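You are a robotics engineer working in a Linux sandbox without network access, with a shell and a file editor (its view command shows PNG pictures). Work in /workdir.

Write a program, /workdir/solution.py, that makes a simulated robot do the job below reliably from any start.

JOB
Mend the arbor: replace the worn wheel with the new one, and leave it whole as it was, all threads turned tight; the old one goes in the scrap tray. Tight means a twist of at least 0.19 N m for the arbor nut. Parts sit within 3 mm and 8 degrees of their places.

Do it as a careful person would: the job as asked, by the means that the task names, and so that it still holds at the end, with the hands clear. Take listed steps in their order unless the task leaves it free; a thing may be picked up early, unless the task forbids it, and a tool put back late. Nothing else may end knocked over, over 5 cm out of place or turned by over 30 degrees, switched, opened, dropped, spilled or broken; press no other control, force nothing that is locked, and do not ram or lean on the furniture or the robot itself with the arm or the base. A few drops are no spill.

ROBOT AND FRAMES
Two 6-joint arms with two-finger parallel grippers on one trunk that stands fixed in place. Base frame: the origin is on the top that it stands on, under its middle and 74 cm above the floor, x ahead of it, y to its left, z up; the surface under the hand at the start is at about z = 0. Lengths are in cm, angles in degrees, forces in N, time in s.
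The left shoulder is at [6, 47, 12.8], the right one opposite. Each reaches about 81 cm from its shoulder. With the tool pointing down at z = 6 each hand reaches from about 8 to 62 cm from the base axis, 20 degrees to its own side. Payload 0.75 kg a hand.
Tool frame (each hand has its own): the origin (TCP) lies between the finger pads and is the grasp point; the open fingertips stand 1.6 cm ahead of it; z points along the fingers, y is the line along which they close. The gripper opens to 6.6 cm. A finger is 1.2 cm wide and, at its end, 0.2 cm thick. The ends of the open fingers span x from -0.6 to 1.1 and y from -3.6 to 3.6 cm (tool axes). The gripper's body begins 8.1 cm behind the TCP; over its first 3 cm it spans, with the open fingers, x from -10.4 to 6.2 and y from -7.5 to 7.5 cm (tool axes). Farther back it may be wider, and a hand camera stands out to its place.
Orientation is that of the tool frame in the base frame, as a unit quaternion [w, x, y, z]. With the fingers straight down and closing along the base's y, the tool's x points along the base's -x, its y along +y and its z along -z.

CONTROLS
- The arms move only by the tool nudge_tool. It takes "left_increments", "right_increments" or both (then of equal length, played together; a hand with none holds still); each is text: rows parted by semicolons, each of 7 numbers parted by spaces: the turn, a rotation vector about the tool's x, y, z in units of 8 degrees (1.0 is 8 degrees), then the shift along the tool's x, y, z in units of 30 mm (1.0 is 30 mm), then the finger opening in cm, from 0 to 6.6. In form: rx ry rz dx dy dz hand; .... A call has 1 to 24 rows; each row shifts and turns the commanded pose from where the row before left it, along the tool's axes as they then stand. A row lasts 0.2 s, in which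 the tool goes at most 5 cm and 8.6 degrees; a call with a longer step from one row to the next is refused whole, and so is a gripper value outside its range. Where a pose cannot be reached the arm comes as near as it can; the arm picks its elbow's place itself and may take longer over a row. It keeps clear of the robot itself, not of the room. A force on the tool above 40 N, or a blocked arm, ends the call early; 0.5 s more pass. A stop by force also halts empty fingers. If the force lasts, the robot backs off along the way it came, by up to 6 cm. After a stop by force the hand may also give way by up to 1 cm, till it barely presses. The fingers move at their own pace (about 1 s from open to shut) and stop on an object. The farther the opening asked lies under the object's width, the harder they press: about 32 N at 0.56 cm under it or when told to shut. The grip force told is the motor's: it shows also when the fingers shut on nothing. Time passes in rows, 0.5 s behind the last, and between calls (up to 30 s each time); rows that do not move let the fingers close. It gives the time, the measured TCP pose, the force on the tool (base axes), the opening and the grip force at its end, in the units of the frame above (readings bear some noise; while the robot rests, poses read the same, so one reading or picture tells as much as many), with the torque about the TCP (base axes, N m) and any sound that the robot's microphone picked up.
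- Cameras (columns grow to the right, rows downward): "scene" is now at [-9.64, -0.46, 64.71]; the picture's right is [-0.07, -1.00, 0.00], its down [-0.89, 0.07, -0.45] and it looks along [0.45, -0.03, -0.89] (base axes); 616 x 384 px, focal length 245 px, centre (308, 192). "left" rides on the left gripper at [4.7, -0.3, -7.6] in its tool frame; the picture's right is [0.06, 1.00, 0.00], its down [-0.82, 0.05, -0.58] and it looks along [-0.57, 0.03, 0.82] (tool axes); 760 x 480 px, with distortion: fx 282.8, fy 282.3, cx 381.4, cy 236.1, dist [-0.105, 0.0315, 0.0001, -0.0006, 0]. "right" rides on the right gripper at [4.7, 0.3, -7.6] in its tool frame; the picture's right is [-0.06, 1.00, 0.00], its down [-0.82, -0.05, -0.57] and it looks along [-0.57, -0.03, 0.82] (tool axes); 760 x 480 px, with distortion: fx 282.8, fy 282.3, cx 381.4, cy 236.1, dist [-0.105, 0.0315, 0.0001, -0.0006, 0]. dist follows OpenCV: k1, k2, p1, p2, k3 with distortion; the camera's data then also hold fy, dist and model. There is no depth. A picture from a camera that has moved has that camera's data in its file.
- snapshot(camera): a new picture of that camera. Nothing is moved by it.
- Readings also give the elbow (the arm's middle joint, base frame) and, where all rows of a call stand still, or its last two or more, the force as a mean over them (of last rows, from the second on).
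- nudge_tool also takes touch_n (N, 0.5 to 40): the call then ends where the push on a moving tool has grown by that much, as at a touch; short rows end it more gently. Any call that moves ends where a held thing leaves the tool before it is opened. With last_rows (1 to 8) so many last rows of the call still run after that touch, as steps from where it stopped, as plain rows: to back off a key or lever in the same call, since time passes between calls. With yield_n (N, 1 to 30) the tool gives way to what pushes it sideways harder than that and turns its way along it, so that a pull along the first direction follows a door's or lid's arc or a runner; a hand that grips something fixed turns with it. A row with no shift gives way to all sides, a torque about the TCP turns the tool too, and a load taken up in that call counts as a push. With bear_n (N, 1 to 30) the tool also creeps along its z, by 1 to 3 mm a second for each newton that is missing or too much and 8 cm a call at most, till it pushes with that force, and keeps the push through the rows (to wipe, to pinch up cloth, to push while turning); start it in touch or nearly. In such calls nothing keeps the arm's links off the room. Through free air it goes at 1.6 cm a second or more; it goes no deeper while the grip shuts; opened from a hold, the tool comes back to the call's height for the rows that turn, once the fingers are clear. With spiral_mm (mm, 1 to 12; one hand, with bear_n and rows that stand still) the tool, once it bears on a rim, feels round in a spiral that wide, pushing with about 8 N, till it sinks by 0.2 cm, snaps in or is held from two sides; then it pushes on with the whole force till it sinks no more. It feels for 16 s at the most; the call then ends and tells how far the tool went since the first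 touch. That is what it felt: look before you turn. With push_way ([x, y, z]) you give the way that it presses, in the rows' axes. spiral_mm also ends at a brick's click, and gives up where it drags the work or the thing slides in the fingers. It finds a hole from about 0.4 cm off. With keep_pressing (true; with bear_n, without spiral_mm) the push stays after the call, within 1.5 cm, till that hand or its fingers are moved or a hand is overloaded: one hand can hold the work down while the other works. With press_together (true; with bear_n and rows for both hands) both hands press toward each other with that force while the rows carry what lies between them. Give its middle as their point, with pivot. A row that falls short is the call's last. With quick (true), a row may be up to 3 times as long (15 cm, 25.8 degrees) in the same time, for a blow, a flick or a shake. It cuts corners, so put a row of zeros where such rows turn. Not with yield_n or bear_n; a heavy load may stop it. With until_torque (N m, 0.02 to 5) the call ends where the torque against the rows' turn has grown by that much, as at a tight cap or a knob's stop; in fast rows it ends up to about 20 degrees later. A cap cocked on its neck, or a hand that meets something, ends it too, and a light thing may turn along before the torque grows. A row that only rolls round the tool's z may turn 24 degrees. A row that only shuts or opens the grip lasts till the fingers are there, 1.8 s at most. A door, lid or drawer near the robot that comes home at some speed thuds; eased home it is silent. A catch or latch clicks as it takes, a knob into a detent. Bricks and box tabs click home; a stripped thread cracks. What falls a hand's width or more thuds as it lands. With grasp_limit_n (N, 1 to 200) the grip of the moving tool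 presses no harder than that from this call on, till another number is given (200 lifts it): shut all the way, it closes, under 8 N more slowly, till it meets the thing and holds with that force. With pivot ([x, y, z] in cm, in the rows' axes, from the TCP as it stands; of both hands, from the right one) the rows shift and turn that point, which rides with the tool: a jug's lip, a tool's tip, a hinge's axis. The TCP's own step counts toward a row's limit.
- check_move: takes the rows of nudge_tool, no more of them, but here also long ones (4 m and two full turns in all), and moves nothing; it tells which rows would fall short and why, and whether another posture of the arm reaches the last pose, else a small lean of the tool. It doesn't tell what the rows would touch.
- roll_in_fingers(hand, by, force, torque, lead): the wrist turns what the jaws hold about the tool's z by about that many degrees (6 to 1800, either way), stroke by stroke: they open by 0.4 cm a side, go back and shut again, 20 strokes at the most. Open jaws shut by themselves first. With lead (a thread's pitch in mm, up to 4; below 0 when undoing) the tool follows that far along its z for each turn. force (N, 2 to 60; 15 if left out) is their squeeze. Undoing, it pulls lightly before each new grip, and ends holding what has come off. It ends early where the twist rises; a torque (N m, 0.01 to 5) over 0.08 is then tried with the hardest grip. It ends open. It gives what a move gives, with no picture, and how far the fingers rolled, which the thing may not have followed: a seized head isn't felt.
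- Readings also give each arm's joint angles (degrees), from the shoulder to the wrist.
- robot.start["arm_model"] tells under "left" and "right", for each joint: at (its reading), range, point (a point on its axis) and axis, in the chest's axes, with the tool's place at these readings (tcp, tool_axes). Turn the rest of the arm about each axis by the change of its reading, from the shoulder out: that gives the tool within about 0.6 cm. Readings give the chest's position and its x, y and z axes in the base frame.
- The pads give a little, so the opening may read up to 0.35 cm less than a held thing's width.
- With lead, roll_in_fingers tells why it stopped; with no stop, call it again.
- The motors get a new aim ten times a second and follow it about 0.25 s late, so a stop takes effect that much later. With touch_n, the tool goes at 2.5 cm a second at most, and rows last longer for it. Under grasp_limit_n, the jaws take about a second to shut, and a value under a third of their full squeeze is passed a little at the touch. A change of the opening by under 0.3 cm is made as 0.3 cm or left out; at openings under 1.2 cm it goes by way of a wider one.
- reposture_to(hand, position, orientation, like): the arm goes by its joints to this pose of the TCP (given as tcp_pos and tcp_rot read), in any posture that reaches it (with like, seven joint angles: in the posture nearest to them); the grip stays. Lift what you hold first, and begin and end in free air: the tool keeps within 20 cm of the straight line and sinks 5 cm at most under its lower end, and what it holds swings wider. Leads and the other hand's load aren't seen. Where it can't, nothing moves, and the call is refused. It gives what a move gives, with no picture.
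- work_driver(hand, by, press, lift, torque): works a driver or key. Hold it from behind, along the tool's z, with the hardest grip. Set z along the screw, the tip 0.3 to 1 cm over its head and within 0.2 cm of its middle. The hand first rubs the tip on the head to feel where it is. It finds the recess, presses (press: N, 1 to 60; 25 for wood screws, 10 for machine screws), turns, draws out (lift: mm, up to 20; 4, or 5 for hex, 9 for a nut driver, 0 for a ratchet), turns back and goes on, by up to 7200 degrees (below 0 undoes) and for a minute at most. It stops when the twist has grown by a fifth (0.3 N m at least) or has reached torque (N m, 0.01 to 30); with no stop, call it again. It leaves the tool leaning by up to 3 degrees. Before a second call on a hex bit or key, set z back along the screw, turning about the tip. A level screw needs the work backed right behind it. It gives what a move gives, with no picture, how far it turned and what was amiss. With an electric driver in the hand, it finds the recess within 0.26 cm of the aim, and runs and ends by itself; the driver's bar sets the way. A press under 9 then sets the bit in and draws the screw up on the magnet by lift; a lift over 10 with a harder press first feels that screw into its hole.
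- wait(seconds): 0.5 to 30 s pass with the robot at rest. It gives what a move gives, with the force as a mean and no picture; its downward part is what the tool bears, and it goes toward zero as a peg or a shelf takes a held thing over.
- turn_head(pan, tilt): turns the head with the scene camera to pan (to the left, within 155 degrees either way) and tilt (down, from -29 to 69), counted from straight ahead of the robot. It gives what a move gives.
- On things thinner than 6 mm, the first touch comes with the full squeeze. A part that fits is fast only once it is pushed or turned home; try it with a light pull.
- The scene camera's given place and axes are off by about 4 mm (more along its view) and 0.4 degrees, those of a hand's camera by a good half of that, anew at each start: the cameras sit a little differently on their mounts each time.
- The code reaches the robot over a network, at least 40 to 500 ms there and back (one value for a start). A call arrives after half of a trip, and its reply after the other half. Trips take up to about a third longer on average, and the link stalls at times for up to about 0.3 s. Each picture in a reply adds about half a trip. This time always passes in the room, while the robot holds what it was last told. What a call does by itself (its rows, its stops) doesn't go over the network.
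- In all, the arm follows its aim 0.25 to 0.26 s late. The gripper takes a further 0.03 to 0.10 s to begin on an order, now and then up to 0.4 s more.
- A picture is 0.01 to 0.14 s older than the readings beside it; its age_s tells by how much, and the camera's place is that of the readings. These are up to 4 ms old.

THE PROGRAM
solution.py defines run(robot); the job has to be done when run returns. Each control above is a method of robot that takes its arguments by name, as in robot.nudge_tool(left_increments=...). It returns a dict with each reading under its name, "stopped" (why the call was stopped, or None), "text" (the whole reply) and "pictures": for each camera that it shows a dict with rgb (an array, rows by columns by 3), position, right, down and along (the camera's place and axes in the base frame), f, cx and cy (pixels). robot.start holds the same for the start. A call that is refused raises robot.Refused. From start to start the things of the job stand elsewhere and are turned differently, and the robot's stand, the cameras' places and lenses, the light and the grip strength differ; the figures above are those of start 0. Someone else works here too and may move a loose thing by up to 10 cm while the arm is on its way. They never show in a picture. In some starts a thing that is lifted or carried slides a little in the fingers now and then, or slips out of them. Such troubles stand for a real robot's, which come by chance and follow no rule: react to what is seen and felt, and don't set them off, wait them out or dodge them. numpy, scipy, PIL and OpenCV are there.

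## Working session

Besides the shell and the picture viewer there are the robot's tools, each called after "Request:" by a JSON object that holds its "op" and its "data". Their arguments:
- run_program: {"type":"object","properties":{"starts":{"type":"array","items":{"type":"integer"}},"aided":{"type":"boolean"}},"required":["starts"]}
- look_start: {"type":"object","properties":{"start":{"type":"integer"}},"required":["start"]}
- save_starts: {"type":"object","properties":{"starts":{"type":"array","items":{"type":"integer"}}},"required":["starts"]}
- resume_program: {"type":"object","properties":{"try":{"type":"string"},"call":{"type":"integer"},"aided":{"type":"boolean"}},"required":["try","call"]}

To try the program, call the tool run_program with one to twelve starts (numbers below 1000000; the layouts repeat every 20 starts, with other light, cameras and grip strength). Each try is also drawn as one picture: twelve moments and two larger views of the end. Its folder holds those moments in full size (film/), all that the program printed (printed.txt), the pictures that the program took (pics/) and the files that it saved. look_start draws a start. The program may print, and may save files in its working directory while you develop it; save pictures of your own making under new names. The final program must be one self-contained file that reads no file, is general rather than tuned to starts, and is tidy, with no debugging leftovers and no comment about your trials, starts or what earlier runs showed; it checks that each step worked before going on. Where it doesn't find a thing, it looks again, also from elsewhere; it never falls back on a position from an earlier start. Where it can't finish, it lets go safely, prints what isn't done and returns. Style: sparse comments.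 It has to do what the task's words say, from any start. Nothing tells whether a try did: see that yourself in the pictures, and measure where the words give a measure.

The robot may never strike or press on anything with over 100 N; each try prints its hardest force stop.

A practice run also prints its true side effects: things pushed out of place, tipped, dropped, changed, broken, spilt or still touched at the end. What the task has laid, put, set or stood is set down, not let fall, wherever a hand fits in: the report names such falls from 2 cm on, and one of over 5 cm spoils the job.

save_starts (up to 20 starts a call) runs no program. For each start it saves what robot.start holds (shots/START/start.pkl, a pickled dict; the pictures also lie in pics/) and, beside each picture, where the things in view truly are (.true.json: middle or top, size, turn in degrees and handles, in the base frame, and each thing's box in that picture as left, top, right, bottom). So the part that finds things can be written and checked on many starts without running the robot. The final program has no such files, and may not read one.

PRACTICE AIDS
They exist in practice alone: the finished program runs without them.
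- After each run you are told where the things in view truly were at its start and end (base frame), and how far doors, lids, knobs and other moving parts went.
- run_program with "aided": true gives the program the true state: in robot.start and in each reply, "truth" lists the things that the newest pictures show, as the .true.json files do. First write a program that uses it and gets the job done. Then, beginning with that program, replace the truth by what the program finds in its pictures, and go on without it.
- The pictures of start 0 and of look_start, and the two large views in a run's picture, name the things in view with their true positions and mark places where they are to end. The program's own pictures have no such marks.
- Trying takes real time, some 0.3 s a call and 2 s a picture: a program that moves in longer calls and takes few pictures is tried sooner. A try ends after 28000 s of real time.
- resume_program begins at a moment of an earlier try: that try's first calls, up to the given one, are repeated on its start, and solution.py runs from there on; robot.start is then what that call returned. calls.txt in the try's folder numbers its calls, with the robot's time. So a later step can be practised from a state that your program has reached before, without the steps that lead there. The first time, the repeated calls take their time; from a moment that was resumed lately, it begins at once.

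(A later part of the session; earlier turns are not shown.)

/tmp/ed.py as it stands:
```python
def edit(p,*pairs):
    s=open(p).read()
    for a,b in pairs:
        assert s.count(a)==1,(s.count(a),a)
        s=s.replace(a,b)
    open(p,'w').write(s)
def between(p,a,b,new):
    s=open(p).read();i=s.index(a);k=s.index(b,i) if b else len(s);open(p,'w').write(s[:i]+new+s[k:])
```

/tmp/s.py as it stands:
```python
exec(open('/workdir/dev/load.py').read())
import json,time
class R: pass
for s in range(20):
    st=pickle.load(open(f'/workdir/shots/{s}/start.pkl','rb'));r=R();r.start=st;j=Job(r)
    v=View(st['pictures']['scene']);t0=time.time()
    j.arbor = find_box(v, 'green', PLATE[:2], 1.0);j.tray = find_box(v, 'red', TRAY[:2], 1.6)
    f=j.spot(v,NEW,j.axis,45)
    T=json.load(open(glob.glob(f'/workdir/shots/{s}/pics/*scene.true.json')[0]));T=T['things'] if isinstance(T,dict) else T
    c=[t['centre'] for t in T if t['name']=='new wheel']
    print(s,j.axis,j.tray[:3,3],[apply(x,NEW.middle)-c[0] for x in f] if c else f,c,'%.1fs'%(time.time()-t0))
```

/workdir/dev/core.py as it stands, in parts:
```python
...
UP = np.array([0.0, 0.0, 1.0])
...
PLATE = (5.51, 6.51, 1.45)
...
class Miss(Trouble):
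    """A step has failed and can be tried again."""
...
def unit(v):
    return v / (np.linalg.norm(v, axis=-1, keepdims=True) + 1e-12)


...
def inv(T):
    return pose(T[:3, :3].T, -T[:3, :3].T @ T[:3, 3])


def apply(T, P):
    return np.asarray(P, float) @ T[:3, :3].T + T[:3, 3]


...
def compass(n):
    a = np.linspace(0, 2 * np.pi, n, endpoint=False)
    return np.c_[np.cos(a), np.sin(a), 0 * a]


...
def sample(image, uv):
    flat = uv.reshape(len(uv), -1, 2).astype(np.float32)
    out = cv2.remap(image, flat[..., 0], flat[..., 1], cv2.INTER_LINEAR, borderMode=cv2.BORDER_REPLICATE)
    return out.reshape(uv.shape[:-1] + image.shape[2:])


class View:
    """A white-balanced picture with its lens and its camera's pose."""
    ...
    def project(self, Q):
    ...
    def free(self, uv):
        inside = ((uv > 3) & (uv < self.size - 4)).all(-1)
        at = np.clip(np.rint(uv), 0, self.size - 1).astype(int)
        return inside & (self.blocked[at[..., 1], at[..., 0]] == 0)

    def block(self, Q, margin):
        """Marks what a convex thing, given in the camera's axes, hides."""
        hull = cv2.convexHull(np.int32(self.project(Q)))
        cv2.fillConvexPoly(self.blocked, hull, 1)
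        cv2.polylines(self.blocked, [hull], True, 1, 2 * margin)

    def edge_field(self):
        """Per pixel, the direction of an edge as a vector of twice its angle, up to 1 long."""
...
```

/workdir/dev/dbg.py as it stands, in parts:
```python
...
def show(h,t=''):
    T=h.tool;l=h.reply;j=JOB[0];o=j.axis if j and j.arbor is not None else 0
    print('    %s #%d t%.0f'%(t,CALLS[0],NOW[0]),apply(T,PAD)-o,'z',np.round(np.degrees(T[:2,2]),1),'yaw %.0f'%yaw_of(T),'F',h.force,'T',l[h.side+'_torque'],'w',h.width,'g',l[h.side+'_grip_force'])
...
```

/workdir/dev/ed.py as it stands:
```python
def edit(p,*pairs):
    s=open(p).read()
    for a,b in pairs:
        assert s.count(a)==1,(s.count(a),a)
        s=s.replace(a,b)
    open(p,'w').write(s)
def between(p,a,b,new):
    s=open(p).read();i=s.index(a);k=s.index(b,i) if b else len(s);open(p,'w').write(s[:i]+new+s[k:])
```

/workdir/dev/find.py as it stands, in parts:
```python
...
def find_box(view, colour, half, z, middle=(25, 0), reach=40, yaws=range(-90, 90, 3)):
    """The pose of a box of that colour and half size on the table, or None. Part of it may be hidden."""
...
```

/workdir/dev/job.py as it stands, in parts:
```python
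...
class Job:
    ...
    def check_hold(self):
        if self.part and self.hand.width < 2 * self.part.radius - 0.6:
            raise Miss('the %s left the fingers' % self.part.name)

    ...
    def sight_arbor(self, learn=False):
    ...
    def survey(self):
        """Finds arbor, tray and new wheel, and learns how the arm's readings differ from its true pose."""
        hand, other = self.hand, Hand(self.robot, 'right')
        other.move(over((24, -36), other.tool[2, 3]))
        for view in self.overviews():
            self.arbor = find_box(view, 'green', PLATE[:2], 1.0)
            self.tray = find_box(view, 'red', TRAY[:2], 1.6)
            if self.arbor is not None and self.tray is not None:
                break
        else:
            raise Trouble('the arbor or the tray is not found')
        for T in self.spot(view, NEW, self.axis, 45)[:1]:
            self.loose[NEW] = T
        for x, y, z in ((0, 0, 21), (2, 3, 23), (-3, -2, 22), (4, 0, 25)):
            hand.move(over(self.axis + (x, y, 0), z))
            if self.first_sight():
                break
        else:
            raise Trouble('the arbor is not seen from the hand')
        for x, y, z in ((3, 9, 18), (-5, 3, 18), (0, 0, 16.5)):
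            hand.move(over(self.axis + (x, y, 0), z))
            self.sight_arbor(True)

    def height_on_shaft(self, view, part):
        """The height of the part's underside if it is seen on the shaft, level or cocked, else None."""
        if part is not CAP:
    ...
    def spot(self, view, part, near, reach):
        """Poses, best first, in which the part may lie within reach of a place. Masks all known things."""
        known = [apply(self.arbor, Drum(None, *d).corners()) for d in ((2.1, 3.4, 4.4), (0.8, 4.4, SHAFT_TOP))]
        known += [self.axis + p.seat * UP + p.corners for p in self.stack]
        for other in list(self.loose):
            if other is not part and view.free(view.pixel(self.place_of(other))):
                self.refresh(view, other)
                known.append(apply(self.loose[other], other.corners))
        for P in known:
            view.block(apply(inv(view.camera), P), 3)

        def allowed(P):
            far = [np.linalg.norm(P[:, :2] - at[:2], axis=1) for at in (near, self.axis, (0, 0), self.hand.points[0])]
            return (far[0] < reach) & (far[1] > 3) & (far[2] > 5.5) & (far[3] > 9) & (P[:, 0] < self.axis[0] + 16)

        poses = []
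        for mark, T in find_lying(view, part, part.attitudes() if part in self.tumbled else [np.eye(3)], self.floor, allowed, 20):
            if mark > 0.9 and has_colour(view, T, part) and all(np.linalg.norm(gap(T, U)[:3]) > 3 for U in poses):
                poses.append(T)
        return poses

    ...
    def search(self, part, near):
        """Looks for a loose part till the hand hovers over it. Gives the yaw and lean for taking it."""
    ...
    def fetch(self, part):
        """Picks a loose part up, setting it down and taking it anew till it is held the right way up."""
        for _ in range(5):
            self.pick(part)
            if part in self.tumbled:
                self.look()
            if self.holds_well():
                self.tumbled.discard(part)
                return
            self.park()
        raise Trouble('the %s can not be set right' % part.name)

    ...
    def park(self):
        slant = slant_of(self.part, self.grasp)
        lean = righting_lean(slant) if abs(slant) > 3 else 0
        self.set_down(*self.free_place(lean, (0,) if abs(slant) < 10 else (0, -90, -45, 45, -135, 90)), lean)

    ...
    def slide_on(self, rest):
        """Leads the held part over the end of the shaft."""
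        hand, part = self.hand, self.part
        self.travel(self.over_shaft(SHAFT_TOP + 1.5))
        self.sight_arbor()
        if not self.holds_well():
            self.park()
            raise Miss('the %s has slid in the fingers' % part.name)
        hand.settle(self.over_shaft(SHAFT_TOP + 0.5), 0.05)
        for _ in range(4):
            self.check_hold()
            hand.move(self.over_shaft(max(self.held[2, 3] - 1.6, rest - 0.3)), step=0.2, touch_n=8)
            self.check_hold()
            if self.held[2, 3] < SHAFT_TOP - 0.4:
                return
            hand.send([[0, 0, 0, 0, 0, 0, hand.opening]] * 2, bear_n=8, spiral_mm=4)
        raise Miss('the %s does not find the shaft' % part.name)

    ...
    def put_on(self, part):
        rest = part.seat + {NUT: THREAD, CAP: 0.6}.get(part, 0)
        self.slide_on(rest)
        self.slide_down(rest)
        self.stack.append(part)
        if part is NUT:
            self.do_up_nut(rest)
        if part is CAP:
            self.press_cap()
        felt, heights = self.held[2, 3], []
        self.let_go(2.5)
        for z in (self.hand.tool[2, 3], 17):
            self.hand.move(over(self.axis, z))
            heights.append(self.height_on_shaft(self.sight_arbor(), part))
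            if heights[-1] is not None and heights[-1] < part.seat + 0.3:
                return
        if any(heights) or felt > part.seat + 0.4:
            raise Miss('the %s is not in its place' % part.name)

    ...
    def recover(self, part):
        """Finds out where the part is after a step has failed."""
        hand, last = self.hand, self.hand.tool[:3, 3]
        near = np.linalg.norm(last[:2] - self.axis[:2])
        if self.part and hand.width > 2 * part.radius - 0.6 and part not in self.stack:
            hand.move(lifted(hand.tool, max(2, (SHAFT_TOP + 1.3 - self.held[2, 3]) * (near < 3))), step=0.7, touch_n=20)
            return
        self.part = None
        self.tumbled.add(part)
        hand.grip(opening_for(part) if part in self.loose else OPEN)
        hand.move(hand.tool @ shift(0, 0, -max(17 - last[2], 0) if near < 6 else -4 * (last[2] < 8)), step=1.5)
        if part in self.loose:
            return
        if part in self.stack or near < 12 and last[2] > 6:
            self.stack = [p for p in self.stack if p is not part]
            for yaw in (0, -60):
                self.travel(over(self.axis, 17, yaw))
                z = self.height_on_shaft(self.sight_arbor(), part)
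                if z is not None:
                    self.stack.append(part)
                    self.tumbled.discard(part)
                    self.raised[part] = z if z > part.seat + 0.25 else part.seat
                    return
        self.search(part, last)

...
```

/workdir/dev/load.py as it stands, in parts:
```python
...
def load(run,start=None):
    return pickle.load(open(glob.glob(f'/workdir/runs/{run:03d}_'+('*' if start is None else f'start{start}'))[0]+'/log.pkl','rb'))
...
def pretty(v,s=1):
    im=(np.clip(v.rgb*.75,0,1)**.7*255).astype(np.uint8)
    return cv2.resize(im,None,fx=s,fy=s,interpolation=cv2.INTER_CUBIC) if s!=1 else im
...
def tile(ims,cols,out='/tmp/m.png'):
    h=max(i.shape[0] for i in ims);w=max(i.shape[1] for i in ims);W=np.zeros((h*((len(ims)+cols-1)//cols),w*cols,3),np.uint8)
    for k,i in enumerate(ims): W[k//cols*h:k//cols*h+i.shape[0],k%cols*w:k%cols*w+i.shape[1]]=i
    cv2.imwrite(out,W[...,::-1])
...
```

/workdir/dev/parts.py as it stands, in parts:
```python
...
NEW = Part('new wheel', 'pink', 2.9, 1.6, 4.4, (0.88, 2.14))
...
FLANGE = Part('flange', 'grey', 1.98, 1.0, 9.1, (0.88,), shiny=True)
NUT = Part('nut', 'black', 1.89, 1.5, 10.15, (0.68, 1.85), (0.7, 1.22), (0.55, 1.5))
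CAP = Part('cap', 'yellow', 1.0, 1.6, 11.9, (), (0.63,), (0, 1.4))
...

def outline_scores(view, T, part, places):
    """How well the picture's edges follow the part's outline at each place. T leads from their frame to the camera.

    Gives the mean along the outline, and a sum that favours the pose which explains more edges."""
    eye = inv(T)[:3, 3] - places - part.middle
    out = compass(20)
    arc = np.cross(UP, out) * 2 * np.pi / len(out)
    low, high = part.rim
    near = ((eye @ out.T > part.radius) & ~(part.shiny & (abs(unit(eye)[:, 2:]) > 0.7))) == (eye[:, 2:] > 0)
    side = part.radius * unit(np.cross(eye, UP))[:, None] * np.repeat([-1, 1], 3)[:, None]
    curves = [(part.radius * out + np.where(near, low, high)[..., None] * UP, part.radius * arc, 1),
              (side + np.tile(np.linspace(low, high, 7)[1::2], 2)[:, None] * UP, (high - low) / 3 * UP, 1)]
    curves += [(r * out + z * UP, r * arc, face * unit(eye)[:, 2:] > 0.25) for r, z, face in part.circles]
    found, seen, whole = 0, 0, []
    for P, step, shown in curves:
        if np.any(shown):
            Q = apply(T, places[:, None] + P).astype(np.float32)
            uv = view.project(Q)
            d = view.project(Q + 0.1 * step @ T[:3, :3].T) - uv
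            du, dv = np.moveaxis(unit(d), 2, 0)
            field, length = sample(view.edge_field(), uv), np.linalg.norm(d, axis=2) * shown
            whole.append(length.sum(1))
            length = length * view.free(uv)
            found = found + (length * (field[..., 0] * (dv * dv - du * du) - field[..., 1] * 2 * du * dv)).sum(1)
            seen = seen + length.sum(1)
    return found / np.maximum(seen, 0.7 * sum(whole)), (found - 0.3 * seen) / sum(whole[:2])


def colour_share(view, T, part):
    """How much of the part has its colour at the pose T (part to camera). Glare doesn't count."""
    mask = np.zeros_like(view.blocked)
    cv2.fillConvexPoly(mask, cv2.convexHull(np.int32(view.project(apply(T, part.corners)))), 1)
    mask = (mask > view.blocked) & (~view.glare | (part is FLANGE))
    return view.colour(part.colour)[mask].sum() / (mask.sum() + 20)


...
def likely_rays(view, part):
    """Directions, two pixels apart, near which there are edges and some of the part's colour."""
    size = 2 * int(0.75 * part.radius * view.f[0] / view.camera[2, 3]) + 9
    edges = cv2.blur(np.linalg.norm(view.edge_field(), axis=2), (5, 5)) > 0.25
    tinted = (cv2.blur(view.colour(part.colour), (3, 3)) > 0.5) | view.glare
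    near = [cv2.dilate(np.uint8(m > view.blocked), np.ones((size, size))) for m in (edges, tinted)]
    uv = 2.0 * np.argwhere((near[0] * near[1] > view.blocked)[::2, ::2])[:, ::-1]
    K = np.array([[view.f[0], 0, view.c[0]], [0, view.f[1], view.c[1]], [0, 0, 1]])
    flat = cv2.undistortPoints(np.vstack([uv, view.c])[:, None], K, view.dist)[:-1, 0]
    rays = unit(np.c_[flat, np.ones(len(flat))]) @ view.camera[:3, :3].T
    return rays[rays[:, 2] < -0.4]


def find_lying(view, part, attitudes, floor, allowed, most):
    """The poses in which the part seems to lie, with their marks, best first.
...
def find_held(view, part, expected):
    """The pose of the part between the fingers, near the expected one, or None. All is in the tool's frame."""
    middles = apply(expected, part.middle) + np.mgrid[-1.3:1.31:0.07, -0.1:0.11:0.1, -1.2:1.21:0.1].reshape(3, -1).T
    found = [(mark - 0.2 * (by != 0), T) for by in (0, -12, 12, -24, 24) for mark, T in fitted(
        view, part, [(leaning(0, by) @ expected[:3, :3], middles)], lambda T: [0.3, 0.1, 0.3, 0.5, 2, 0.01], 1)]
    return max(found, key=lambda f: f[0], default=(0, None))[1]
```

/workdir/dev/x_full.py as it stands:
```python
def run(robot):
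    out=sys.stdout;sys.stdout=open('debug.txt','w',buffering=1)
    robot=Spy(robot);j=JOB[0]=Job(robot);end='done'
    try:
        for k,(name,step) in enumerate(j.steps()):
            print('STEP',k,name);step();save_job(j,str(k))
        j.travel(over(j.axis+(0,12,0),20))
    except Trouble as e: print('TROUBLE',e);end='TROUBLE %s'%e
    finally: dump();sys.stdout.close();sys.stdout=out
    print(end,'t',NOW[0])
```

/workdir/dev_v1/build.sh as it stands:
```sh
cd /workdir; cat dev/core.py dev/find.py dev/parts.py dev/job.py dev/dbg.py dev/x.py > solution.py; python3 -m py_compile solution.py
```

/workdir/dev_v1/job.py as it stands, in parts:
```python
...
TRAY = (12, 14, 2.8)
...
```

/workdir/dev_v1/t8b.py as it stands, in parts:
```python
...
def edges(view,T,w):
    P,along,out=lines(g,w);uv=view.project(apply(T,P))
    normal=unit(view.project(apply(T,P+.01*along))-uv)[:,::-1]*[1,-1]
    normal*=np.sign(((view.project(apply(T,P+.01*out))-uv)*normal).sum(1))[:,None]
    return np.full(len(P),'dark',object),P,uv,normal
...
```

```bash
cd /workdir; python3 - <<'E'
exec(open('dev/ed.py').read())
edit('dev/parts.py',("10.15, (0.68, 1.85), (0.7, 1.22)","10.15, (0.68,), (0.7, 1.22)"),("mark - 0.2 * (by != 0)","mark - 0.3 * (by != 0)"))
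between('dev/parts.py','def outline_scores','def colour_share','''def outline_scores(view, T, part, places):
    """How well the picture's edges follow the part's outline at each place. T leads from their frame to the camera.

    Gives the mean along the outline, and a sum that favours the pose which explains more edges."""
    eye = inv(T)[:3, 3] - places - part.middle
    steep, out = unit(eye)[:, 2:], compass(20)
    arc = np.cross(UP, out) * 2 * np.pi / len(out)
    low, high = part.rim
    facing = eye @ out.T > part.radius
    rim = np.where((facing & ~(part.shiny & (abs(steep) > 0.7))) == (steep > 0), low, high)[..., None]
    side = part.radius * unit(np.cross(eye, UP))[:, None] * np.repeat([-1, 1], 3)[:, None]
    curves = [(part.radius * out + (low + high - rim) * UP, part.radius * arc, facing & (abs(steep) > 0.25)),
              (part.radius * out + rim * UP, part.radius * arc, 1),
              (side + np.tile(np.linspace(low, high, 7)[1::2], 2)[:, None] * UP, (high - low) / 3 * UP, 1)]
    curves += [(r * out + z * UP, r * arc, face * steep > 0.25) for r, z, face in part.circles]
    found, seen, whole = np.zeros((3, len(curves), len(places)))
    for k, (P, step, shown) in enumerate(curves):
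        if np.any(shown):
            Q = apply(T, places[:, None] + P).astype(np.float32)
            uv = view.project(Q)
            d = view.project(Q + 0.1 * step @ T[:3, :3].T) - uv
            du, dv = np.moveaxis(unit(d), 2, 0)
            field, length = sample(view.edge_field(), uv), np.linalg.norm(d, axis=2) * shown
            whole[k] = length.sum(1)
            length = length * view.free(uv)
            found[k] = (length * (field[..., 0] * (dv * dv - du * du) - field[..., 1] * 2 * du * dv)).sum(1)
            seen[k] = length.sum(1)
    gain = found - 0.3 * seen
    # The first curve, the other edge of the near wall, often doesn't show.
    return (found[1:].sum(0) / np.maximum(seen[1:].sum(0), 0.7 * whole[1:].sum(0)),
            (gain[1:].sum(0) + np.maximum(gain[0], 0)) / whole[1:3].sum(0))


''')
edit('dev/job.py',
('''step=0.7, touch_n=20)
            return
''','''step=0.7, touch_n=20)
            self.check_hold()
            self.park()
            return
'''),
('''            self.park()
            raise Miss('the %s has slid''','''            raise Miss('the %s has slid'''),
('''            self.sight_arbor(True)
''','''            self.sight_arbor(True)
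        if NEW not in self.loose:
            self.search(NEW, self.axis + (6, 10, 0))
'''),
('''        """Finds out where the part is after a step has failed."""''','''        """After a failed step, sets down what is still held or else finds out where the part is."""'''))
E
cat > /tmp/v.py <<'E'
exec(open('/workdir/dev/load.py').read())
class R: pass
st=pickle.load(open(f'/workdir/shots/9/start.pkl','rb'));r=R();r.start=st;j=Job(r)
v=View(st['pictures']['scene'])
j.arbor = find_box(v, 'green', PLATE[:2], 1.0);j.tray = find_box(v, 'red', TRAY[:2], 1.6)
print([(m,T[:3,3]) for m,T in find_lying(v,NEW,[np.eye(3)],j.floor,lambda P:np.linalg.norm(P-j.axis,axis=1)<45,20)])
f=j.spot(v,NEW,j.axis,45)
im=pretty(v);im2=im.copy();im2[v.blocked>0]//=2
tile([cv2.resize(i[80:220,220:380],None,fx=4,fy=4) for i in (im,im2)],2)
E
OMP_NUM_THREADS=1 python3 /tmp/b.py 3 7 13 2 > /tmp/b1.log 2>&1 & python3 /tmp/v.py; wait; grep -v "POS blue\|POS cap\|POS worn" /tmp/b1.log
```

```text
[(np.float64(1.2965531301741169), array([37.16,  6.56,  0.02]))]
cap [0.19 0.01 2.09] 0.2 0.2s | nut [0.22 0.   2.13] 0.7 0.3s | flan [0.27 0.   1.97] -0.9 0.4s | blue [0.36 0.01 2.08] 0.9 0.3s | spac [0.19 0.01 2.08] -0.3 0.3s | worn [0.26 0.02 1.88] 0.9 0.3s | worn [0.26 0.02 1.88] 0.8 0.3s | new  [0.25 0.02 2.03] 1.4 0.3s | spac [0.25 0.01 2.14] -0.9 0.3s | blue [0.27 0.02 1.92] 1.7 0.3s | flan [0.3  0.01 1.96] 0.3 0.3s | nut [0.43 0.02 1.98] 0.7 0.3s | cap [0.28 0.01 2.  ] 0.3 0.2s | cap [0.34 0.01 2.04] 0.4 0.2s | nut [0.39 0.   1.91] 0.8 0.3s | flan [0.44 0.03 1.73] 0.4 0.3s | blue [ 0.45 -0.    1.91] 1.1 0.3s | spac [0.35 0.01 1.86] -0.0 0.3s | worn [0.41 0.01 1.99] 0.8 0.3s | new  [0.5  0.01 1.99] 1.7 0.3s | cap [0.41 0.01 2.07] 0.7 0.2s | nut [0.34 0.02 2.09] 0.6 0.3s | flan [0.2  0.   1.92] 0.1 0.3s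 | blue [0.28 0.01 1.9 ] 1.0 0.3s | cap [0.3  0.01 1.93] 0.3 0.2s | nut [0.23 0.01 2.19] 0.4 0.2s | flan [0.87 0.01 1.97] -0.3 0.4s | blue [0.18 0.01 1.92] 0.8 0.3s | spac [0.41 0.01 1.99] -0.3 0.3s
POS nut 1.41/0.06/c0.95/=0.06 1.37/0.09/c0.95/=0.09 1.48/0.10/c0.95/=0.10 1.36/0.07/c0.97/=0.07 1.45/0.07/c0.97/=0.07 1.49/0.05/c0.97/=0.05 1.55/0.09/c0.96/=0.09 1.44/0.08/c0.97/=0.08 1.46/0.04/c0.98/=0.04 1.36/1.16/c0.98/=1.16 1.48/1.14/c0.99/=1.14
POS flange 1.68/0.06/c0.99/=0.06 1.32/0.12/c0.99/=0.12 1.52/0.15/c0.99/=0.15 1.83/0.05/c0.99/=0.05 1.38/0.14/c0.99/=0.14 1.59/0.11/c0.99/=0.11 1.41/0.15/c0.99/=0.15 1.62/0.14/c0.99/=0.14 1.44/0.20/c0.99/=0.20
POS spacer 1.72/0.08/c0.96/=0.08 1.41/0.21/c0.89/=0.21 1.44/0.04/c0.85/=0.04 1.73/0.07/c0.96/=0.07 1.39/0.25/c0.90/=0.25 1.63/0.13/c0.97/=0.13 1.46/0.11/c0.92/=0.11 1.51/0.13/c0.99/=0.13 1.54/0.21/c0.96/=0.21
POS new wheel 1.88/0.06/c0.48/=0.06 1.84/0.03/c0.46/=0.03
NEG cap 0.72/0.31/c0.00/=-9.00
NEG nut 1.08/-0.27/c0.50/=-9.00 1.21/-0.21/c0.36/=-9.00 0.95/-0.18/c0.50/=-9.00 0.97/-0.27/c0.51/=-9.00
NEG flange 1.87/-0.05/c0.59/=-9.00 1.87/-0.04/c0.35/=-9.00 1.86/-0.03/c0.42/=-9.00 1.39/-0.29/c0.17/=-9.00
NEG blue wheel
NEG spacer
LYING worn wheel ['2.35 c0.42 z0.35', '2.36 c0.36 z0.34']
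LYING new wheel ['2.46 c0.47 z0.03', '2.42 c0.50 z0.06', '2.47 c0.47 z0.01', '2.42 c0.50 z0.04', '2.39 c0.71 z-0.15', '2.38 c0.59 z0.02']
LYING spacer ['2.13 c0.80 z-0.06', '1.92 c0.82 z0.17', '2.05 c0.72 z-0.15', '1.93 c0.81 z0.10', '2.02 c0.51 z-0.09', '2.04 c0.38 z-0.14', '2.04 c0.52 z-0.10', '2.05 c0.50 z-0.13', '2.07 c0.51 z-0.14', []]
LYING blue wheel ['2.52 c0.46 z0.00', '2.45 c0.48 z0.05']
LYING flange ['1.77 c1.00 z-0.08', '1.06 c1.00 z-0.00']
LYING nut ['1.69 c1.00 z0.03', '1.70 c1.00 z0.08']
LYING cap ['1.98 c0.93 z-0.00', '1.94 c0.94 z0.01']
```

View /tmp/m.png

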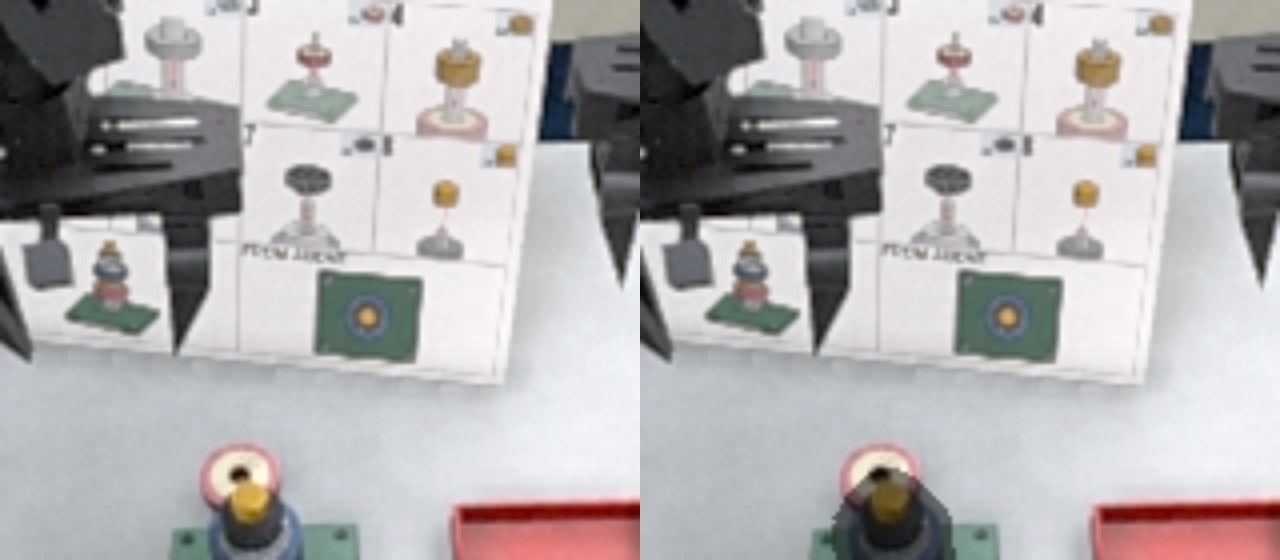

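```bash
cd /workdir; python3 - <<'E'
exec(open('dev/ed.py').read())
edit('dev/parts.py',("(near[0] * near[1] > view.blocked)[::2, ::2]","(near[0] & near[1])[::2, ::2]"))
edit('dev/job.py',("view.block(apply(inv(view.camera), P), 3)","view.block(apply(inv(view.camera), P), 2)"),("heights[-1] < part.seat + 0.3:","heights[-1] < part.seat + 0.35:"))
E
python3 /tmp/s.py | sed -n '9,11p'; cp dev/x_full.py dev/x.py; sh dev/build.sh
```

```text
8 [21.75 10.62  0.  ] [22.12 -9.38  0.  ] [array([-0.05,  0.66, -0.08])] [[12.2, 23.8, 0.8]] 0.5s
9 [27.29  4.79  0.  ] [ 27.8  -15.59   0.  ] [] [[36.6, 6.8, 0.8]] 0.6s
10 [21.94  4.    0.  ] [ 22.16 -16.23   0.  ] [array([ 0.34, -0.93, -0.09])] [[16.9, 32.1, 0.8]] 0.6s
```

Request:
{"op": "run_program", "data": {"starts": [2,4,9,13,7,1], "aided": true}}

```text
start 2: the program ran to its end; ended at 820 s after 560 calls; force stops 0; side effects: none; picture: runs/022_start2/film.png
truly, at the start (base frame, cm): new wheel middle [10.3, 13.9, 0.8], turned 102.0 degrees; blue wheel middle [27.0, 5.0, 8.5], turned -90.0 degrees; arbor flange middle [27.0, 5.0, 9.6], turned -90.0 degrees; arbor nut middle [27.0, 5.0, 10.9], turned -90.0 degrees; thread cap middle [27.0, 5.0, 12.7], turned -90.0 degrees; worn wheel middle [27.0, 5.0, 5.2], turned -90.0 degrees; scrap tray top [27.0, -15.0, 0.4], turned -90.0 degrees; scrap tray middle [27.0, -15.0, 1.4], turned -90.0 degrees; leaflet middle [49.0, 22.9, 13.3], turned -75.0 degrees
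truly, at the end (base frame, cm): arbor flange middle [27.0, 5.0, 3.9], turned -90.0 degrees; new wheel middle [27.0, 5.0, 5.2], turned 103.0 degrees; wheel spacer middle [27.0, 5.0, 6.9], turned -90.0 degrees; blue wheel middle [27.0, 5.0, 8.5], turned -24.0 degrees; arbor flange middle [27.0, 5.0, 9.6], turned -91.0 degrees; arbor nut middle [27.0, 5.0, 10.9], turned -5.0 degrees; thread cap middle [27.0, 5.0, 12.7], turned -90.0 degrees; worn wheel middle [27.9, -15.3, 1.2], turned -180.0 degrees; scrap tray top [27.0, -15.0, 0.4], turned -90.0 degrees; leaflet middle [49.0, 22.9, 13.3], turned -75.0 degrees; scrap tray middle [27.0, -15.0, 1.4], turned -90.0 degrees
done t 820.3

start 4: the program ran to its end; ended at 345 s after 245 calls; force stops 0; side effects: ws nut is still touched; picture: runs/022_start4/film.png
truly, at the start (base frame, cm): new wheel middle [18.6, 9.1, 0.8], turned 9.0 degrees; blue wheel middle [27.0, 5.0, 8.5], turned -90.0 degrees; arbor flange middle [27.0, 5.0, 9.6], turned -90.0 degrees; arbor nut middle [27.0, 5.0, 10.9], turned -90.0 degrees; thread cap middle [27.0, 5.0, 12.7], turned -90.0 degrees; worn wheel middle [27.0, 5.0, 5.2], turned -90.0 degrees; scrap tray top [27.0, -15.0, 0.4], turned -90.0 degrees; leaflet middle [47.8, 9.7, 13.3], turned -81.0 degrees; scrap tray middle [27.0, -15.0, 1.4], turned -90.0 degrees
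truly, at the end (base frame, cm): arbor flange middle [27.0, 5.0, 3.9], turned -90.0 degrees; new wheel middle [18.6, 9.1, 0.8], turned 9.0 degrees; wheel spacer middle [27.0, 5.0, 6.9], turned -90.0 degrees; blue wheel middle [27.0, 5.0, 8.5], turned -90.0 degrees; arbor flange middle [26.9, 5.0, 9.6], turned -90.0 degrees; arbor nut middle [27.0, 4.9, 12.1], turned -131.0 degrees; thread cap middle [27.4, 17.8, 0.8], turned -90.0 degrees; worn wheel middle [27.0, 5.0, 5.2], turned -90.0 degrees; scrap tray top [27.0, -15.0, 0.4], turned -90.0 degrees; leaflet middle [47.8, 9.7, 13.3], turned -81.0 degrees; scrap tray middle [27.0, -15.0, 1.4], turned -90.0 degrees
TROUBLE the nut does not come off t 344.6

start 9: the program ran to its end; ended at 843 s after 554 calls; force stops 0; side effects: none; picture: runs/022_start9/film.png
truly, at the start (base frame, cm): new wheel middle [36.6, 6.8, 0.8], turned 58.0 degrees; wheel spacer middle [27.0, 5.0, 6.9], turned -90.0 degrees; blue wheel middle [27.0, 5.0, 8.5], turned -90.0 degrees; arbor flange middle [27.0, 5.0, 9.6], turned -90.0 degrees; arbor nut middle [27.0, 5.0, 10.9], turned -90.0 degrees; thread cap middle [27.0, 5.0, 12.7], turned -90.0 degrees; worn wheel middle [27.0, 5.0, 5.2], turned -90.0 degrees; scrap tray top [27.0, -15.0, 0.4], turned -90.0 degrees; scrap tray middle [27.0, -15.0, 1.4], turned -90.0 degrees; leaflet middle [57.9, 5.9, 13.3], turned -99.0 degrees
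truly, at the end (base frame, cm): arbor flange middle [27.0, 5.0, 3.9], turned -90.0 degrees; new wheel middle [27.0, 5.0, 5.2], turned 57.0 degrees; wheel spacer middle [27.0, 4.9, 6.9], turned -1.0 degrees; blue wheel middle [27.1, 5.0, 8.5], turned -90.0 degrees; arbor flange middle [27.0, 5.0, 9.6], turned -90.0 degrees; arbor nut middle [27.0, 5.0, 10.9], turned -90.0 degrees; thread cap middle [27.0, 5.0, 12.7], turned -90.0 degrees; worn wheel middle [27.6, -15.3, 1.2], turned 180.0 degrees; scrap tray top [27.0, -15.0, 0.4], turned -90.0 degrees; leaflet middle [57.9, 5.9, 13.3], turned -99.0 degrees; scrap tray middle [27.0, -15.0, 1.4], turned -90.0 degrees
done t 843.4

start 13: the program ran to its end; ended at 778 s after 418 calls; force stops 0; side effects: none; picture: runs/022_start13/film.png
truly, at the start (base frame, cm): new wheel middle [8.3, 11.4, 0.8], turned -48.0 degrees; blue wheel middle [22.0, 10.0, 8.5], turned -90.0 degrees; arbor flange middle [22.0, 10.0, 9.6], turned -90.0 degrees; arbor nut middle [22.0, 10.0, 10.9], turned -90.0 degrees; thread cap middle [22.0, 10.0, 12.7], turned -90.0 degrees; worn wheel middle [22.0, 10.0, 5.2], turned -90.0 degrees; scrap tray top [22.0, -10.0, 0.4], turned -90.0 degrees; scrap tray middle [22.0, -10.0, 1.4], turned -90.0 degrees; leaflet middle [50.5, 13.1, 13.3], turned -82.0 degrees
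truly, at the end (base frame, cm): new wheel middle [22.0, 10.0, 5.2], turned -55.0 degrees; blue wheel middle [22.0, 10.0, 8.5], turned -95.0 degrees; arbor flange middle [22.0, 10.1, 9.6], turned -90.0 degrees; arbor nut middle [22.0, 10.0, 10.9], turned 56.0 degrees; thread cap middle [22.0, 10.0, 12.7], turned -90.0 degrees; worn wheel middle [22.7, -10.9, 1.2], turned 180.0 degrees; scrap tray top [22.0, -10.0, 0.4], turned -90.0 degrees; leaflet middle [50.5, 13.1, 13.3], turned -82.0 degrees; scrap tray middle [22.0, -10.0, 1.4], turned -90.0 degrees
done t 777.4

start 7: the program ran to its end; ended at 632 s after 389 calls; force stops 0; side effects: none; picture: runs/022_start7/film.png
truly, at the start (base frame, cm): new wheel middle [19.2, 20.2, 0.8], turned -112.0 degrees; blue wheel middle [22.0, 10.0, 8.5], turned -90.0 degrees; arbor flange middle [22.0, 10.0, 9.6], turned -90.0 degrees; arbor nut middle [22.0, 10.0, 10.9], turned -90.0 degrees; thread cap middle [22.0, 10.0, 12.7], turned -90.0 degrees; worn wheel middle [22.0, 10.0, 5.2], turned -90.0 degrees; scrap tray top [22.0, -10.0, 0.4], turned -90.0 degrees; scrap tray middle [22.0, -10.0, 1.4], turned -90.0 degrees; leaflet middle [53.1, 23.6, 13.3], turned -101.0 degrees
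truly, at the end (base frame, cm): new wheel middle [22.0, 10.0, 5.2], turned 159.0 degrees; blue wheel middle [22.0, 10.0, 8.5], turned -90.0 degrees; arbor flange middle [22.0, 10.0, 9.6], turned -96.0 degrees; arbor nut middle [22.0, 10.0, 10.9], turned -159.0 degrees; thread cap middle [22.0, 10.0, 12.7], turned -91.0 degrees; worn wheel middle [22.7, -10.2, 1.2], turned 179.0 degrees; scrap tray top [22.0, -10.0, 0.4], turned -90.0 degrees; leaflet middle [53.1, 23.6, 13.3], turned -101.0 degrees; scrap tray middle [22.0, -10.0, 1.4], turned -90.0 degrees
done t 631.7

start 1: the program ran to its end; ended at 685 s after 460 calls; force stops 0; side effects: none; picture: runs/022_start1/film.png
truly, at the start (base frame, cm): new wheel middle [20.2, 21.8, 0.8], turned 167.0 degrees; blue wheel middle [22.0, 5.0, 8.5], turned -90.0 degrees; arbor flange middle [22.0, 5.0, 9.6], turned -90.0 degrees; arbor nut middle [22.0, 5.0, 10.9], turned -90.0 degrees; thread cap middle [22.0, 5.0, 12.7], turned -90.0 degrees; worn wheel middle [22.0, 5.0, 5.2], turned -90.0 degrees; scrap tray top [22.0, -15.0, 0.4], turned -90.0 degrees; leaflet middle [49.2, 4.9, 13.3], turned -89.0 degrees; scrap tray middle [22.0, -15.0, 1.4], turned -90.0 degrees
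truly, at the end (base frame, cm): arbor flange middle [22.0, 5.0, 3.9], turned -90.0 degrees; new wheel middle [22.0, 4.9, 5.2], turned -178.0 degrees; wheel spacer middle [22.0, 4.9, 6.9], turned -90.0 degrees; blue wheel middle [22.0, 5.0, 8.5], turned -89.0 degrees; arbor flange middle [22.0, 5.0, 9.6], turned -90.0 degrees; arbor nut middle [22.0, 5.0, 10.9], turned 179.0 degrees; thread cap middle [22.0, 5.0, 12.7], turned -89.0 degrees; worn wheel middle [22.6, -14.4, 1.2], turned 179.0 degrees; scrap tray top [22.0, -15.0, 0.4], turned -90.0 degrees; leaflet middle [49.2, 4.9, 13.3], turned -89.0 degrees; scrap tray middle [22.0, -15.0, 1.4], turned -90.0 degrees
done t 685.1
```

```bash
cd /workdir; sed -n '/STEP 2/,$p' runs/022_start4/debug.txt | cut -c1-190 | tail -n 62
```

```text
STEP 2 take the nut off
      sighted L9 [ 0.07  0.   -0.01] [-0.1   0.23 -0.  ]
      sighted L10 [-0.03 -0.01 -0.01] [-0.04 -0.06  0.05]
    reach_down nut #35 t39 [ 0.07  0.03 12.03] z [-0.3  0.1] yaw 0 F [ 0.6 -1.5  3. ] T [0.16, 0.02, 0.0] w 5.29 g 0.1
    close_on nut #40 t44 [-0.1  -0.06 12.32] z [-0.1 -0.2] yaw -125 F [ 0.7 -2.5 -0.7] T [0.06, 0.01, 0.04] w 3.55 g 31.9
    close_on nut #47 t57 [-0.09 -0.06 12.1 ] z [-0.7 -0.3] yaw -125 F [-1.1  2.8 -0.6] T [0.05, 0.02, -0.03] w 3.59 g 32.0
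    close_on nut #54 t67 [-0.06  0.   11.93] z [-0.6  0.2] yaw -125 F [ 3.3 -6.1  0.9] T [0.07, 0.08, 0.0] w 3.63 g 32.4
    close_on nut #61 t77 [-0.2  -0.2  12.06] z [-0.7  0. ] yaw -125 F [ 2.6 -7.2 -0.5] T [0.17, -0.03, -0.04] w 3.57 g 32.1
    close_on nut #68 t87 [-0.08 -0.03 12.25] z [-0.6  0.1] yaw -125 F [ 0.4 -3.  -0.2] T [0.05, 0.07, 0.02] w 3.63 g 32.4
    close_on nut #75 t97 [-0.07 -0.05 12.53] z [-0.1  0.1] yaw -125 F [-1.6  1.1 -0.2] T [0.11, 0.08, 0.02] w 3.63 g 32.1
    close_on nut #82 t107 [-0.03 -0.03 12.51] z [0.  0.6] yaw -125 F [-3.2  5.  -0.6] T [-0.15, -0.04, -0.02] w 3.61 g 32.4
    close_on nut #89 t117 [ 0.07  0.16 12.69] z [-0.4  0.3] yaw -125 F [-1.6  2.7  0.4] T [0.0, -0.14, -0.08] w 3.61 g 32.0
    close_on nut #96 t127 [-0.06 -0.03 12.85] z [-0.2  0.3] yaw -125 F [-0.1  0.1 -1.3] T [-0.11, -0.02, -0.06] w 3.59 g 32.4
    close_on nut #103 t137 [-0.06 -0.03 12.69] z [-0.4  0.2] yaw -125 F [ 1.3 -1.4  0.4] T [0.04, 0.06, 0.02] w 3.61 g 32.7
    close_on nut #110 t147 [-0.09 -0.07 12.82] z [-0.2  0.3] yaw -125 F [ 1.4 -6.6 -1.1] T [0.23, 0.04, -0.03] w 3.59 g 32.4
    close_on nut #117 t157 [-0.09 -0.15 12.97] z [-0.2  0.1] yaw -125 F [-2.7  1.4 -0.3] T [-0.15, -0.02, -0.02] w 3.55 g 32.1
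    nut_lifts  -> False #119 t160 [-0.01  0.1  13.04] z [-0.6  0.5] yaw 86 F [ 3.6 -6.2  0. ] T [0.23, 0.07, 0.0] w 3.55 g 31.8
    close_on nut #125 t168 [-0.01  0.03 12.92] z [-0.4  0.3] yaw -125 F [ 1.7 -3.2  0.4] T [-0.09, 0.01, -0.02] w 3.61 g 32.8
    nut_lifts  -> False #127 t172 [ 0.    0.07 13.15] z [0.3 0.7] yaw 85 F [ 2.9 -7.3  0.8] T [0.15, 0.17, -0.03] w 3.57 g 30.4
    close_on nut #132 t178 [ 0.02  0.11 13.23] z [-0.3  0.2] yaw -125 F [-2.1  4.3  0.6] T [-0.08, -0.11, 0.0] w 3.55 g 32.5
    nut_lifts  -> False #134 t182 [-0.02 -0.03 13.28] z [0.3 0.4] yaw 85 F [  6.2 -11.5   0.2] T [0.12, 0.15, 0.0] w 3.55 g 31.9
    close_on nut #138 t188 [-0.08 -0.08 13.13] z [-0.1  0.3] yaw -125 F [-1.8  5.  -0.4] T [0.22, -0.01, -0.01] w 3.61 g 32.5
    nut_lifts  -> False #140 t192 [-0.03  0.08 13.09] z [0.5 0.1] yaw 85 F [ 3.1 -4.   2.3] T [0.26, 0.25, 0.01] w 3.55 g 30.1
    close_on nut #146 t199 [-0.12 -0.1  13.13] z [-0.1  0.2] yaw -125 F [ 1.3 -1.4  0.4] T [0.03, 0.1, -0.02] w 3.61 g 32.4
    nut_lifts  -> False #148 t203 [-0.01 -0.   13.13] z [-0.1  0.3] yaw 85 F [ 4.8 -7.5  0.2] T [-0.03, 0.07, 0.03] w 3.57 g 30.4
    close_on nut #152 t209 [-0.02 -0.04 13.15] z [0.2 0.8] yaw -126 F [-4.6 11.2  0.1] T [-0.2, -0.16, -0.04] w 3.63 g 32.5
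      >> #154 stopped in row 3 (left hand): touch
    nut_lifts  -> False #154 t213 [-0.03 -0.12 13.13] z [0.1 0.1] yaw 85 F [ 2.8 -5.2  4.1] T [0.14, 0.28, -0.01] w 3.57 g 29.8
    close_on nut #157 t218 [-0.14 -0.12 13.07] z [ 0.4 -0.4] yaw -125 F [ 1.5 -2.9  1.3] T [-0.02, 0.08, -0.01] w 3.61 g 32.7
    nut_lifts  -> False #159 t222 [-0.06  0.03 13.12] z [-0.3  0.2] yaw 85 F [ 1.  -0.9 -5.3] T [-0.08, -0.15, -0.06] w 3.57 g 31.1
    close_on nut #165 t230 [-0.07 -0.08 13.28] z [-0.4 -0. ] yaw -125 F [-1.1  1.9 -0.3] T [-0.15, -0.18, 0.01] w 3.61 g 32.2
    nut_lifts  -> False #167 t233 [ 0.    0.11 13.36] z [-0.1  0.8] yaw 85 F [-0.8  1.8 -3.5] T [0.22, 0.13, 0.01] w 3.57 g 30.3
    close_on nut #173 t241 [ 0.    0.04 13.18] z [-0.3  0.2] yaw -125 F [ 3.1 -5.8  0.7] T [0.1, 0.15, 0.03] w 3.63 g 32.9
    nut_lifts  -> False #175 t244 [-0.06  0.02 13.54] z [-0.   0.3] yaw 85 F [ 4.1 -7.6 -4. ] T [0.05, -0.02, -0.02] w 3.63 g 32.2
    close_on nut #181 t252 [-0.07 -0.03 13.  ] z [-0.2  0.5] yaw -125 F [-3.1  6.4  0.8] T [-0.16, -0.07, -0.04] w 3.65 g 32.1
      >> #183 stopped in row 4 (left hand): touch
    nut_lifts  -> False #183 t256 [ 0.05  0.81 13.34] z [-0.9  2. ] yaw 85 F [-2.3  3.8  1. ] T [-0.12, -0.11, -0.02] w 3.57 g 30.0
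    close_on nut #188 t263 [ 0.03  0.09 13.31] z [-0.1  0.3] yaw -125 F [-1.1  0.9 -0.6] T [-0.15, 0.01, 0.0] w 3.7 g 32.4
    nut_lifts  -> False #190 t266 [-0.04 -0.1  13.38] z [-0.3  0. ] yaw 85 F [ 3.3 -7.2 -4.1] T [-0.22, -0.14, -0.04] w 3.7 g 32.8
    close_on nut #196 t274 [-0.04 -0.   13.02] z [-0.4  0.4] yaw -125 F [ 1.5 -4.   0.7] T [-0.08, 0.03, -0.02] w 3.72 g 31.9
    nut_lifts  -> False #198 t277 [-0.02 -0.   13.32] z [ 0.  -0.3] yaw 85 F [  6.  -10.8  -0.7] T [0.17, 0.1, 0.02] w 3.72 g 32.4
    close_on nut #203 t284 [-0.1  -0.02 13.23] z [-0.2  0.4] yaw -125 F [-2.5  4.7 -0.2] T [-0.1, -0.17, -0.02] w 3.7 g 32.2
    nut_lifts  -> False #205 t288 [-0.02  0.05 13.18] z [-0.4 -0. ] yaw 86 F [ 3.5 -7.1  1.8] T [0.23, 0.0, -0.03] w 3.7 g 31.9
    close_on nut #211 t295 [-0.12 -0.19 13.27] z [-0.6 -0.1] yaw -125 F [ 0.5 -2.6  0. ] T [0.23, 0.07, 0.01] w 3.65 g 31.9
    nut_lifts  -> False #213 t299 [-0.01  0.21 13.33] z [-0.1  0.9] yaw 85 F [-3.1  8.4 -1. ] T [0.31, 0.13, -0.09] w 3.57 g 29.2
    close_on nut #219 t306 [-0.09 -0.08 13.15] z [-0.1  0.2] yaw -125 F [-0.7  0.2  0.2] T [-0.19, 0.02, -0.02] w 3.63 g 32.9
      >> #221 stopped in row 3 (left hand): touch
    nut_lifts  -> False #221 t311 [-0.01 -0.12 13.35] z [-0.1 -0.3] yaw 86 F [ 3.1 -3.6  3.2] T [0.18, 0.14, 0.01] w 3.55 g 29.8
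    close_on nut #227 t318 [-0.01 -0.02 12.98] z [ 0.  -0.2] yaw -125 F [  4.6 -10.2   0.8] T [0.13, -0.05, 0.02] w 3.59 g 32.3
    nut_lifts  -> False #229 t322 [-0.06  0.03 13.25] z [0.1 0.4] yaw 85 F [ 0.6 -1.5 -6.3] T [-0.17, -0.06, 0.01] w 3.57 g 30.8
    close_on nut #235 t330 [-0.06  0.04 12.93] z [-0.6  0.4] yaw -125 F [ 0.2  0.4 -0.6] T [0.0, -0.1, -0.01] w 3.63 g 33.0
    nut_lifts  -> False #237 t333 [-0.05 -0.01 13.08] z [0.2 0.3] yaw 85 F [  5.  -10.2   0. ] T [0.16, 0.18, -0.01] w 3.63 g 32.7
    close_on nut #243 t341 [-0.16 -0.19 12.93] z [0.2 0.3] yaw -125 F [ 2.2 -5.8  0.1] T [0.19, 0.11, 0.04] w 3.55 g 31.8
    nut_lifts  -> False #245 t345 [-0.    0.19 13.1 ] z [-0.6  0.7] yaw 85 F [-0.2 -1.1 -0.1] T [0.3, 0.1, -0.05] w 3.55 g 32.1
  !! undo_nut  the nut does not come off
     #245 t345 [-0.    0.19 13.1 ] z [-0.6  0.7] yaw 85 F [-0.2 -1.1 -0.1] T [0.3, 0.1, -0.05] w 3.55 g 32.1
TROUBLE the nut does not come off
```

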